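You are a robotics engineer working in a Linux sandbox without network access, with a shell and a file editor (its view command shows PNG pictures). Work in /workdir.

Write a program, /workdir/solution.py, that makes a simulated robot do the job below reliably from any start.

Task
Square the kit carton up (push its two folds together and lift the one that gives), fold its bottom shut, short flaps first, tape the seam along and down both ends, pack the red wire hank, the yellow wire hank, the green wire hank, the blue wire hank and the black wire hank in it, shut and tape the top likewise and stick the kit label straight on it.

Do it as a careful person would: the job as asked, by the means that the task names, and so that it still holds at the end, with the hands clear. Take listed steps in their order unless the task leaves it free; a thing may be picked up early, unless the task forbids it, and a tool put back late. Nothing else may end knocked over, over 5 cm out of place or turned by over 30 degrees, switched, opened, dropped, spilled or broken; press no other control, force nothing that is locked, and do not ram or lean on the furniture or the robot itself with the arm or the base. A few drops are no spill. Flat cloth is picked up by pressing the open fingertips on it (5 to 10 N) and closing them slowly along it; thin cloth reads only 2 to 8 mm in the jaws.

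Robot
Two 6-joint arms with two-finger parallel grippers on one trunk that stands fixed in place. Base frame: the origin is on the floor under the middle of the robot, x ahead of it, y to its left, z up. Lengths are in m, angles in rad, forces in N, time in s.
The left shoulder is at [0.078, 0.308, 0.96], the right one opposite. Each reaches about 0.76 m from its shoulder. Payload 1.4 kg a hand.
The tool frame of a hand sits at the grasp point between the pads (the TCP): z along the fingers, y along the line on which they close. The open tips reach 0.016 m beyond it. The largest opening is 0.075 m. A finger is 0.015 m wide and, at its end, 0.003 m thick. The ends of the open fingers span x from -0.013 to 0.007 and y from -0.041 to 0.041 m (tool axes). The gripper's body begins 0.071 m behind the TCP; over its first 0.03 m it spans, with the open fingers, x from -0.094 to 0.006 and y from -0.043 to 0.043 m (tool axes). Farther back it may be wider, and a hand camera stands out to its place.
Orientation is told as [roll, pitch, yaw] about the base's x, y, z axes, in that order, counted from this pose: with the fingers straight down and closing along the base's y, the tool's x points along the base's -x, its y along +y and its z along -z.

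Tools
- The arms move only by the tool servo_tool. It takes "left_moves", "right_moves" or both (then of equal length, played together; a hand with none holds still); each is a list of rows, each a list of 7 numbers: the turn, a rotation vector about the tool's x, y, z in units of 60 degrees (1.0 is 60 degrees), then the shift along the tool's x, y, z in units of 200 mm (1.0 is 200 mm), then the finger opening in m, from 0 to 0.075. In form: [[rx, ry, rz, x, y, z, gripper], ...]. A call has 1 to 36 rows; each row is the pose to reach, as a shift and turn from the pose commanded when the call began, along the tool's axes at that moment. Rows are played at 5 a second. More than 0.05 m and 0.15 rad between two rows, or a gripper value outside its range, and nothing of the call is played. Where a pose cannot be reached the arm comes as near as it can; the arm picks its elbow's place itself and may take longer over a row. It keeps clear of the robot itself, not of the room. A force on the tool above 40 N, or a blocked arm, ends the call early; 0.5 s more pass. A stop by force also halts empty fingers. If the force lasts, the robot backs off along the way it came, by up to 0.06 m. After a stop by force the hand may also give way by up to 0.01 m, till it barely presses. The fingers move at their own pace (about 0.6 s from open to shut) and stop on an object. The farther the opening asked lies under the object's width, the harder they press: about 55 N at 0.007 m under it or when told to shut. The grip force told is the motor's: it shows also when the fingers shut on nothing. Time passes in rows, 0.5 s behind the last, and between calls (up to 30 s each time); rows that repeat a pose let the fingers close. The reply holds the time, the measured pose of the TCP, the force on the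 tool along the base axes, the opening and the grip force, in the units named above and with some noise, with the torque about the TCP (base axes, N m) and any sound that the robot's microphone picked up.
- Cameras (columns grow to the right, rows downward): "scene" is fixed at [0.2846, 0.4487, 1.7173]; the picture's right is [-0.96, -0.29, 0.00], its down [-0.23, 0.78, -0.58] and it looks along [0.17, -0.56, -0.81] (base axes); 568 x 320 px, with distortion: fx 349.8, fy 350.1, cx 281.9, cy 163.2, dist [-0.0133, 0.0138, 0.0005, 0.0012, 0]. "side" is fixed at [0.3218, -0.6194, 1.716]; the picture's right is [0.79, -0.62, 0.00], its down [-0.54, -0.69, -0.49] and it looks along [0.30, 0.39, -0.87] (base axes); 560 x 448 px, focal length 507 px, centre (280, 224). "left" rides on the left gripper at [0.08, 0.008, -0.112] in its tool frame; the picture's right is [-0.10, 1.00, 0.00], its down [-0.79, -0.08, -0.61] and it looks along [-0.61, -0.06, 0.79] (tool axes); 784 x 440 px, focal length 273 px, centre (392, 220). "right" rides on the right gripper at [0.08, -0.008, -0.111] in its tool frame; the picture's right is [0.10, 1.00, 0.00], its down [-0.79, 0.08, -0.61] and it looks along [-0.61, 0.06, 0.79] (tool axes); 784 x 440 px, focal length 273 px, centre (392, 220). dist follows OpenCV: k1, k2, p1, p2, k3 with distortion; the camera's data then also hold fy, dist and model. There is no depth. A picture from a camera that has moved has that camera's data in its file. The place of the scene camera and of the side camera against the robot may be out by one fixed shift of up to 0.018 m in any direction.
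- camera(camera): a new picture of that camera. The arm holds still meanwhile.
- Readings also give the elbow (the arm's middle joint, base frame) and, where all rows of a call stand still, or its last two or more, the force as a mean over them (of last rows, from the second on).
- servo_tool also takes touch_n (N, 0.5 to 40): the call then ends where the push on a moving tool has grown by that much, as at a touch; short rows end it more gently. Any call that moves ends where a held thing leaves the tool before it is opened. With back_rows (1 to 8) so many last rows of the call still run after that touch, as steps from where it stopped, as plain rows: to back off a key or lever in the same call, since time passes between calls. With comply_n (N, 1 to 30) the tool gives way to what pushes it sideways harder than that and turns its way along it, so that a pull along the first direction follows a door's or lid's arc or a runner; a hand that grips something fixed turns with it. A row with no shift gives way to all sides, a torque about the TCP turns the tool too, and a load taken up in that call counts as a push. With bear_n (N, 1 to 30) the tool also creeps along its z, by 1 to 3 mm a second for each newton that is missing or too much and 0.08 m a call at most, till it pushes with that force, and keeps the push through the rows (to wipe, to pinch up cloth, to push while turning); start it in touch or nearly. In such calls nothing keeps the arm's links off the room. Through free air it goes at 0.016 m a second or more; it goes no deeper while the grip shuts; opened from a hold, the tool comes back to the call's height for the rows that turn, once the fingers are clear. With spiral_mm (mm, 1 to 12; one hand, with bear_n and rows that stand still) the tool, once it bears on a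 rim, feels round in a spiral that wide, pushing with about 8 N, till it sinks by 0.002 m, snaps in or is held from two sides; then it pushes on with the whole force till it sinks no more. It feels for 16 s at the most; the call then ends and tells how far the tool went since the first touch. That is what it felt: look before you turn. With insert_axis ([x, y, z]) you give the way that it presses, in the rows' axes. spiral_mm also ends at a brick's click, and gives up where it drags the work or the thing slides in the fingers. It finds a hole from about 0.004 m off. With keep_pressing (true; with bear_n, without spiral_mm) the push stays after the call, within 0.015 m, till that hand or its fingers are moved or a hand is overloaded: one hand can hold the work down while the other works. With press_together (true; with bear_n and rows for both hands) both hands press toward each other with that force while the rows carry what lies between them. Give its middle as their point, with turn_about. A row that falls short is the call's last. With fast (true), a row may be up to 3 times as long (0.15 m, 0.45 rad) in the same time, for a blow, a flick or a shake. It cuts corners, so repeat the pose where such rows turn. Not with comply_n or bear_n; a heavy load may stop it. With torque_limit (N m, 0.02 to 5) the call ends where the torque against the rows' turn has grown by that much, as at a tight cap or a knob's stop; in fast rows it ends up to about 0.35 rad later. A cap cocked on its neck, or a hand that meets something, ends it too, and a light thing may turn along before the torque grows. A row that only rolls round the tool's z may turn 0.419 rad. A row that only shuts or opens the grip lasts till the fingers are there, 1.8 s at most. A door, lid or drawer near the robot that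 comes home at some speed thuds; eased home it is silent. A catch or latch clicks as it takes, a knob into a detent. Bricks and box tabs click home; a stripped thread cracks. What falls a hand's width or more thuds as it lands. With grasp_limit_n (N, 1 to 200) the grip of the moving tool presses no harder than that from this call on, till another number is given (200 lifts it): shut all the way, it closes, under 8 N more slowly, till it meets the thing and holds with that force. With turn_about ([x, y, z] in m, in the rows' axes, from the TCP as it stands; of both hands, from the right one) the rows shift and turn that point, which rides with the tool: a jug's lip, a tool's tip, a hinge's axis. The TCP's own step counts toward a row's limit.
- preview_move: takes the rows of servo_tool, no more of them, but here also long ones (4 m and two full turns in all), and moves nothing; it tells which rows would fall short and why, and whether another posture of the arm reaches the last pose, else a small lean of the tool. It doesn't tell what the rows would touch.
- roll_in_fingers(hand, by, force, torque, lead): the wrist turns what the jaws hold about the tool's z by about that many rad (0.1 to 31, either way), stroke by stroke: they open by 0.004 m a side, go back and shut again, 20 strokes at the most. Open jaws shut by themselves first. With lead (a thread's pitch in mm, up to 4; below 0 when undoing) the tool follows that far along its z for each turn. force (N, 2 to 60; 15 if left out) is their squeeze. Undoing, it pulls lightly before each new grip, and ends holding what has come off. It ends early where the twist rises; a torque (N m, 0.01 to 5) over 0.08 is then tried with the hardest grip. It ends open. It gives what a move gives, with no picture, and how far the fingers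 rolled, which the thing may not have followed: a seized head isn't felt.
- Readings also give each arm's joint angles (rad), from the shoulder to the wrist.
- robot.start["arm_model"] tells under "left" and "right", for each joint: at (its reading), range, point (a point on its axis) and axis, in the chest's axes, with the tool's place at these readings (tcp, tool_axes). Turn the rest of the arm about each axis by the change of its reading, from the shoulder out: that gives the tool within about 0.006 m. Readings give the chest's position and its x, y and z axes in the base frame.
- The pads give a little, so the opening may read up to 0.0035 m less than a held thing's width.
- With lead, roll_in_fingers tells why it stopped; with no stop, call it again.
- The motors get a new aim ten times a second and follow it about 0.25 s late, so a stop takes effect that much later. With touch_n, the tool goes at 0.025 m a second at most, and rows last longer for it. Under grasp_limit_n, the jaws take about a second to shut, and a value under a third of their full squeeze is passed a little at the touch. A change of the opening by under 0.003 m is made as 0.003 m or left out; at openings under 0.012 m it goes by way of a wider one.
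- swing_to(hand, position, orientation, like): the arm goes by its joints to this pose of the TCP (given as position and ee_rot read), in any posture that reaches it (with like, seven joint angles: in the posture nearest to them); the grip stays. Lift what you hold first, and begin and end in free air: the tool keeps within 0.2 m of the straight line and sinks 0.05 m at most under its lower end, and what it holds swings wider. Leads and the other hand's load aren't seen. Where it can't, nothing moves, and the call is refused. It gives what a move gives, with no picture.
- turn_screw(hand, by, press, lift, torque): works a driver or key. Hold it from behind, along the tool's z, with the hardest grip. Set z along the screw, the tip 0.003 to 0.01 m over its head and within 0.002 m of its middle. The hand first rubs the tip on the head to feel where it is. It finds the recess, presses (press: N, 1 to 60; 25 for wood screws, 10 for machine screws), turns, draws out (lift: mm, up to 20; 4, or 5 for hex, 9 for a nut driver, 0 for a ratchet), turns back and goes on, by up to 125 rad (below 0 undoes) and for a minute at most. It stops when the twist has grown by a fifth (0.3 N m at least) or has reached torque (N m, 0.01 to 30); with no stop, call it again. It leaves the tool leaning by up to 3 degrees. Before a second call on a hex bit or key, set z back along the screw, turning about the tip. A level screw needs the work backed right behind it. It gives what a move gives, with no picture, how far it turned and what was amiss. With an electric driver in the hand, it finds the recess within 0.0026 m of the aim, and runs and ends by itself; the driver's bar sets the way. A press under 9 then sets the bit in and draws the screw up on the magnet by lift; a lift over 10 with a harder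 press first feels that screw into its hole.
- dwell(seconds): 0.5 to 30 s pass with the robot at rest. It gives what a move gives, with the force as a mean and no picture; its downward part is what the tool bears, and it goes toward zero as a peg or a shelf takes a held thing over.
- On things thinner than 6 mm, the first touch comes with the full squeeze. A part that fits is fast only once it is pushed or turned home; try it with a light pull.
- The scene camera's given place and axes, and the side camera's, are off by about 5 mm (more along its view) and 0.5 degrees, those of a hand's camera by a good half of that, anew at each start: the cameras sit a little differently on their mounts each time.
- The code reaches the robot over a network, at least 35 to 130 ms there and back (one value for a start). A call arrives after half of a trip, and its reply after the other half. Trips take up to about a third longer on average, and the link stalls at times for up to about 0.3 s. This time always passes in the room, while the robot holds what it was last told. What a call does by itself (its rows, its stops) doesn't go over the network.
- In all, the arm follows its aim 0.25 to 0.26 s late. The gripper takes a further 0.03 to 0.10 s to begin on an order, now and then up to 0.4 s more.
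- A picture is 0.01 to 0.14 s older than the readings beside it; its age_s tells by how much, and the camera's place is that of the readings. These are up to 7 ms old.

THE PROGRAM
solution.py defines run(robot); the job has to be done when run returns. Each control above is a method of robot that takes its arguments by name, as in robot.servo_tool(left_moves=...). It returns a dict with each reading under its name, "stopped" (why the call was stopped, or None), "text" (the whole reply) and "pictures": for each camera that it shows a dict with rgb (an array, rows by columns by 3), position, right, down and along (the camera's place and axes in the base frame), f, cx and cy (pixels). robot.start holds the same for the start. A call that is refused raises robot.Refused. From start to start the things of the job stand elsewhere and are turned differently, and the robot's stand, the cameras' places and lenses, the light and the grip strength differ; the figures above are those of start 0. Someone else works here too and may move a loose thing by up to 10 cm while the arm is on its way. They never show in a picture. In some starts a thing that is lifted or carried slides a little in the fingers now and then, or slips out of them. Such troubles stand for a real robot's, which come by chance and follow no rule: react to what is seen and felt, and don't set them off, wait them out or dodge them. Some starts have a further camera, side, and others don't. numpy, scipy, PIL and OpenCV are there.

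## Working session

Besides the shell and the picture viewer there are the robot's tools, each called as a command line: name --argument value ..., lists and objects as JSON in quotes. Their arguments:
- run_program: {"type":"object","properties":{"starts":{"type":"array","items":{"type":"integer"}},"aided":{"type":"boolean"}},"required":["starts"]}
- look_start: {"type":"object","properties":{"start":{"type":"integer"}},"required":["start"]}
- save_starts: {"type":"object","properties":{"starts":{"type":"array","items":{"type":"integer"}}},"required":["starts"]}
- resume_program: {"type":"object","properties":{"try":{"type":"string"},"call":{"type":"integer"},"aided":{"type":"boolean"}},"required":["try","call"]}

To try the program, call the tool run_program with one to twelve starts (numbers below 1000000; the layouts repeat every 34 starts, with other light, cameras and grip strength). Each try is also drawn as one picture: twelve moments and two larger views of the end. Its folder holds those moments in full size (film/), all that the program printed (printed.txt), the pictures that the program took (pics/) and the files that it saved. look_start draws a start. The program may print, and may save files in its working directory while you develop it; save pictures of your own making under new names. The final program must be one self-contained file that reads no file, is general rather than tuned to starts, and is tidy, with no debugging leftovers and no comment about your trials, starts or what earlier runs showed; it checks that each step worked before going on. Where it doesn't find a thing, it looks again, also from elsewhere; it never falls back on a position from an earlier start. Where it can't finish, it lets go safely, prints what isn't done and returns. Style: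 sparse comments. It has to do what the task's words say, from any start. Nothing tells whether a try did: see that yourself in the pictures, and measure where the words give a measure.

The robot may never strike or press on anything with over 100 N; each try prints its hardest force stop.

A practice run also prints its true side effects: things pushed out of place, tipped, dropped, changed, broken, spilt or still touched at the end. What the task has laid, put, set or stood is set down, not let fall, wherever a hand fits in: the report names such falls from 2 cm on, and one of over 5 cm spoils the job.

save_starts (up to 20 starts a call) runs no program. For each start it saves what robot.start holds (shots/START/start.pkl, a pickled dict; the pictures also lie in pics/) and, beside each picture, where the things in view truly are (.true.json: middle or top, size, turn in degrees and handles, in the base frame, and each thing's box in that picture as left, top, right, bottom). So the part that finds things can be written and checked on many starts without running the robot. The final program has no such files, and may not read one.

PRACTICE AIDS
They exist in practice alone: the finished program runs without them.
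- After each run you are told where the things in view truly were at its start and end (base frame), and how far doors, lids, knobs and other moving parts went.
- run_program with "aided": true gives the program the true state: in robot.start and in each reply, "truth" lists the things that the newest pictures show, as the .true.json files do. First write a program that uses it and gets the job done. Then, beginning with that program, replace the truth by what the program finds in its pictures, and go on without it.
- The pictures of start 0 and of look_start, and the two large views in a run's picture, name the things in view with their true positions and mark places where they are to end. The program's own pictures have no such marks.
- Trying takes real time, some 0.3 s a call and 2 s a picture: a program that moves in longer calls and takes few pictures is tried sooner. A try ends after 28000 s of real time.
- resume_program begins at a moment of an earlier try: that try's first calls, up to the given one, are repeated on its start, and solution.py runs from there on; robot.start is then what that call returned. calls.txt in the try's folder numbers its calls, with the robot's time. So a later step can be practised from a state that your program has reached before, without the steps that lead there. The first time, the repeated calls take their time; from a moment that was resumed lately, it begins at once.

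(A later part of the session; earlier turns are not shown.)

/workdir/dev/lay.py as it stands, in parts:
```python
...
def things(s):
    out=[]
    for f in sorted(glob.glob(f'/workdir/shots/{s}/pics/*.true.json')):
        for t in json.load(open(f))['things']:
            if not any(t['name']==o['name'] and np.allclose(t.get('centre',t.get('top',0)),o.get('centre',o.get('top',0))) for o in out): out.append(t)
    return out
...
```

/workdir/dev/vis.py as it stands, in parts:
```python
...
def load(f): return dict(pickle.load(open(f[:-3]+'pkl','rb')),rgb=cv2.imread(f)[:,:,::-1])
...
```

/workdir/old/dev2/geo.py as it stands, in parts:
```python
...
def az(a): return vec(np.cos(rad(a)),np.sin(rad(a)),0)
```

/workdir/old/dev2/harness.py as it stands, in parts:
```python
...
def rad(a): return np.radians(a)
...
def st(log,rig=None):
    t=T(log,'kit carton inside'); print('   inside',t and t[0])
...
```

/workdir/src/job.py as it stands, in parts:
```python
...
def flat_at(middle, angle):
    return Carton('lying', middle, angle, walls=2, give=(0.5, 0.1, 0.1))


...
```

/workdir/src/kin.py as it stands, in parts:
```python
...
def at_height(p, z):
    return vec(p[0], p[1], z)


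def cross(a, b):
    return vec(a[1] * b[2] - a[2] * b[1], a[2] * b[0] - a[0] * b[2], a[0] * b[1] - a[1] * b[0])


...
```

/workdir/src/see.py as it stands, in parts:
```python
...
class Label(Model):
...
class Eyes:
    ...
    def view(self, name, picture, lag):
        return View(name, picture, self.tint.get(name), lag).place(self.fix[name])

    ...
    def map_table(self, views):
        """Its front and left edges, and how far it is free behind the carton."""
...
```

```bash
cd /workdir/dev; cat > world.py <<'E'
"""Offline: a job with true places and rough table edges for each layout."""
from geo import *
from lay import things
import types
def world(s):
    f=f'/workdir/out/world{s}.pkl'; st=pickle.load(open(f'/workdir/shots/{s}/start.pkl','rb'))
    job=Job(Rig(types.SimpleNamespace(start=st))); E=job.eyes; th=things(s); g=lambda n:[t for t in th if t['name']==n or n in('gun','hank') and n in t['name']]
    if g('kit carton'): t=g('kit carton')[0]; a=rad(t['yaw']); E.carton=flat_at(vec(*t['centre'])+.0715*az(a),a)
    else: E.carton=flat_at(vec(.42,-.2,0),rad(-173))
    if g('gun'): t=g('gun')[0]; a=rad(t['yaw']); E.gun=Gun(*(vec(*t['centre'])+.0345*az(a)+.008*cross(Z,az(a)))[:2],a)
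    else: E.gun=Gun(.5,-.55,0)
    t=g('kit label')[0]; E.label=Label(*t['centre'][:2],rad(t['yaw']+90))
    E.hanks={c:at_height(t['centre'],HANK_Z) for c,t in zip(COLOURS,g('hank'))}
    if not os.path.exists(f):
        E.map_table([E.view(k,p,0) for k,p in st['pictures'].items()]*4); pickle.dump((E.front,E.side,E.back),open(f,'wb'))
    E.front,E.side,E.back=pickle.load(open(f,'rb'))
    return job
if __name__=='__main__':
    for s in range(34):
        E=world(s).eyes; print(s,np.round([E.front,E.side,E.back],2),E.gun.state.round(2),end='; ')
E
python world.py; grep -h "^plan" ../runs/06[78]*/log.txt
```

```text
0 [0.33 0.27 0.82] [ 0.5  -0.55  0.  ]; 1 [0.25 0.46 0.72] [ 0.5  -0.55  0.  ]; 2 [0.28 0.37 0.78] [ 0.5  -0.55  0.  ]; 3 [0.34 0.31 0.8 ] [ 0.5  -0.55  0.  ]; 4 [0.29 0.32 0.75] [ 0.5  -0.55  0.  ]; 5 [0.24 0.36 0.78] [ 0.5  -0.55  0.  ]; 6 [0.29 0.36 0.81] [ 0.5  -0.55  0.  ]; 7 [0.29 0.42 0.77] [ 0.5  -0.55  0.  ]; 8 [0.25 0.34 0.79] [ 0.5  -0.55  0.  ]; 9 [0.28 0.42 0.79] [ 0.5  -0.55  0.  ]; 10 [0.19 0.33 0.66] [ 0.5  -0.55  0.  ]; 11 [0.19 0.44 0.67] [ 0.5  -0.55  0.  ]; 12 [0.2  0.44 0.67] [ 0.5  -0.55  0.  ]; 13 [0.29 0.3  0.8 ] [ 0.5  -0.55  0.  ]; 14 [0.24 0.36 0.72] [ 0.5  -0.55  0.  ]; 15 [0.19 0.38 0.67] [ 0.5  -0.55  0.  ]; 16 [0.28 0.35 0.75] [ 0.5  -0.55  0.  ]; 17 [0.36 0.31 0.87] [ 0.5  -0.55  0.  ]; 18 [0.27 0.28 0.8 ] [ 0.5  -0.55  0.  ]; 19 [0.29 0.42 0.8 ] [ 0.5  -0.55  0.  ]; 20 [0.25 0.41 0.77] [ 0.5  -0.55  0.  ]; 21 [0.25 0.46 0.59] [ 0.5  -0.55  0.  ]; 22 [0.34 0.41 0.85] [ 0.5  -0.55  0.  ]; 23 [0.23 0.32 0.71] [ 0.5  -0.55  0.  ]; 24 [0.28 0.44 0.81] [ 0.5  -0.55  0.  ]; 25 [0.3  0.46 0.81] [ 0.5  -0.55  0.  ]; 26 [0.19 0.33 0.61] [ 0.5  -0.55  0.  ]; 27 [0.2  0.38 0.66] [ 0.5  -0.55  0.  ]; 28 [0.24 0.35 0.73] [ 0.5  -0.55  0.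  ]; 29 [0.28 0.37 0.82] [ 0.5  -0.55  0.  ]; 30 [0.19 0.43 0.69] [ 0.5  -0.55  0.  ]; 31 [0.19 0.46 0.65] [ 0.5  -0.55  0.  ]; 32 [0.25 0.31 0.72] [ 0.5  -0.55  0.  ]; 33 [0.21 0.43 0.71] [ 0.5  -0.55  0.  ]; plan [ 0.525 -0.26   0.74 ] [ 0.4  -0.13  0.74] [ 0.44 -0.14  0.74]
plan [ 0.44  -0.235  0.74 ] [ 0.45  -0.135  0.74 ] [ 0.45 -0.14  0.74]
plan [ 0.4  -0.2   0.74] [ 0.4  -0.13  0.74] [ 0.44 -0.14  0.74]
```

```bash
cd /workdir; cat dev/gunerr.py; cat dev/crop.py; cat dev/sheet.py; ls runs/076_start3 | tr '\n' ' '; ls runs/075_start3 | tr '\n' ' '; ls runs/078_start3 | tr '\n' ' '
```

```text
from vis import *
from job import *
for r in replies(sys.argv[1]):
    h=r[4]['right']
    for t in r[3].get('truth') or []:
        if 'gun' in t['name'] and h['weight'] and r[1]!='camera':
            G=h['rot']@GUN_HAND.T; o=h['pos']-G@GRIP; c=o+G@vec(-.0345,-.008,.029)
            print(r[0],'roller',(o+G@ROLLER).round(3),'true-read',((t['centre']-c)*1000).round(),'tilt',t['tilt'],round(np.degrees(np.arccos(G[2,2]))),'low',t['foot_top_z'])
import sys,cv2,numpy as np,glob,os,pickle
from ortho import proj
# crop.py run x y z half_m cols [numbers|cams] : pictures cut round a point
run=sorted(glob.glob(f'/workdir/runs/{sys.argv[1]}*'))[-1]; P=np.array(sys.argv[2:5],float); half=float(sys.argv[5]); cols=int(sys.argv[6]); sel=sys.argv[7:]
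fs=sorted(glob.glob(run+'/c*.jpg'),key=lambda f:int(os.path.basename(f)[1:].split('_')[0])); ims=[]; S=min(500,1560//cols)
cams=[s for s in sel if s.isalpha()]; nums=[s.split('-') for s in sel if not s.isalpha()]
for f in fs:
    b=os.path.basename(f); n=int(b[1:].split('_')[0])
    if cams and not any(c in b for c in cams) or nums and not any(int(a[0])<=n<=int(a[-1]) for a in nums): continue
    p=pickle.load(open(f[:-3]+'pkl','rb')); im=cv2.imread(f); al=P-p['position']; d=np.linalg.norm(al); al/=d
    r=np.cross(al,[0,0,1.]); r/=np.linalg.norm(r); dn=np.cross(al,r); g=np.linspace(-half,half,S)
    uv,z=proj(p,P+g[None,:,None]*r+g[:,None,None]*dn); uv[z<0.01]=-9
    o=cv2.remap(im,uv[...,0].astype('f4'),uv[...,1].astype('f4'),cv2.INTER_CUBIC); o=(np.clip(o/max(np.percentile(o,97),60),0,1.1)**0.8*225).astype('u1')
    cv2.putText(o,b[1:-4],(4,16),0,0.55,(0,255,255),1); ims.append(o)
while len(ims)%cols: ims.append(ims[0]*0)
cv2.imwrite('/workdir/out/a.png',np.vstack([np.hstack(ims[i:i+cols]) for i in range(0,len(ims),cols)]))
import sys,cv2,numpy as np,glob,os
# sheet.py run cols scale n1 n2 ...   (hand pictures are turned upright)
run=sorted(glob.glob(f'/workdir/runs/{sys.argv[1]}*'))[-1]; cols=int(sys.argv[2]); sc=float(sys.argv[3])
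sel=sys.argv[4:]
fs=sorted(glob.glob(run+'/c*.jpg'),key=lambda f:int(os.path.basename(f)[1:].split('_')[0]))
def ok(f):
    b=os.path.basename(f); n=int(b[1:].split('_')[0])
    cams=[s for s in sel if s.isalpha()]; nums=[s for s in sel if not s.isalpha()]
    if cams and not any(c in b for c in cams): return False
    if not nums: return True
    for s in nums:
        a=s.split('-')
        if int(a[0])<=n<=int(a[-1]): return True
ims=[]
for f in filter(ok,fs):
    im=cv2.imread(f)
    if 'left' in f or 'right' in f: im=im[::-1,::-1]
    m=np.percentile(im,97); im=(np.clip(im/max(m,60),0,1.1)**0.8*225).astype('u1')
    k=min(784/im.shape[1],440/im.shape[0])*sc
    im=cv2.resize(im,None,fx=k,fy=k,interpolation=cv2.INTER_AREA if k<1 else cv2.INTER_CUBIC)
    cv2.putText(im,os.path.basename(f)[1:-4],(4,16),0,0.55,(0,255,255),1); ims.append(im)
H=max(i.shape[0] for i in ims);W=max(i.shape[1] for i in ims)
ims=[cv2.copyMakeBorder(i,0,H-i.shape[0],0,W-i.shape[1],0) for i in ims]
while len(ims)%cols: ims.append(ims[0]*0)
cv2.imwrite('/workdir/out/a.png',np.vstack([np.hstack(ims[i:i+cols]) for i in range(0,len(ims),cols)]))
print(run,len(ims))
c364_left.jpg c364_left.pkl c365_right.jpg c365_right.pkl c366_scene.jpg c366_scene.pkl c376_right.jpg c376_right.pkl c377_scene.jpg c377_scene.pkl c384_left.jpg c384_left.pkl c385_right.jpg c385_right.pkl c386_scene.jpg c386_scene.pkl c395_left.jpg c395_left.pkl c396_right.jpg c396_right.pkl c397_scene.jpg c397_scene.pkl c423_left.jpg c423_left.pkl c424_right.jpg c424_right.pkl c425_scene.jpg c425_scene.pkl c433_left.jpg c433_left.pkl c434_right.jpg c434_right.pkl c435_scene.jpg c435_scene.pkl calls.txt ck374.pkl ck382.pkl ck397.pkl ck403.pkl ck422.pkl ck425.pkl ck432.pkl ck435.pkl film film.png log.txt pics printed.txt replies.pkl solution.py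 c364_left.jpg c364_left.pkl c365_right.jpg c365_right.pkl c366_scene.jpg c366_scene.pkl c376_right.jpg c376_right.pkl c377_scene.jpg c377_scene.pkl c384_left.jpg c384_left.pkl c385_right.jpg c385_right.pkl c386_scene.jpg c386_scene.pkl c396_left.jpg c396_left.pkl c397_right.jpg c397_right.pkl c398_scene.jpg c398_scene.pkl calls.txt ck374.pkl ck382.pkl ck398.pkl ck405.pkl film film.png log.txt pics printed.txt replies.pkl solution.py c437_left.jpg c437_left.pkl c438_left.jpg c438_left.pkl c439_right.jpg c439_right.pkl c440_scene.jpg c440_scene.pkl c441_left.jpg c441_left.pkl c442_right.jpg c442_right.pkl c443_scene.jpg c443_scene.pkl c445_left.jpg c445_left.pkl c447_left.jpg c447_left.pkl c449_left.jpg c449_left.pkl c451_left.jpg c451_left.pkl c453_left.jpg c453_left.pkl c455_left.jpg c455_left.pkl c457_left.jpg c457_left.pkl c459_left.jpg c459_left.pkl c461_left.jpg c461_left.pkl c463_left.jpg c463_left.pkl c464_left.jpg c464_left.pkl c465_right.jpg c465_right.pkl c466_scene.jpg c466_scene.pkl calls.txt ck435.pkl ck463.pkl ck466.pkl film film.png log.txt pics printed.txt replies.pkl solution.py 
```

```bash
cd /workdir; python dev/sheet.py 076 3 0.65 423-425 433-435; cp out/a.png out/b.png; python dev/sheet.py 078 3 0.65 441-443 464-466; python -c "
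import cv2,numpy as np
a=cv2.imread('out/b.png');b=cv2.imread('out/a.png');cv2.imwrite('out/a.png',np.vstack([a,b]))"
```

```text
/workdir/runs/076_start3 6
/workdir/runs/078_start3 6
```

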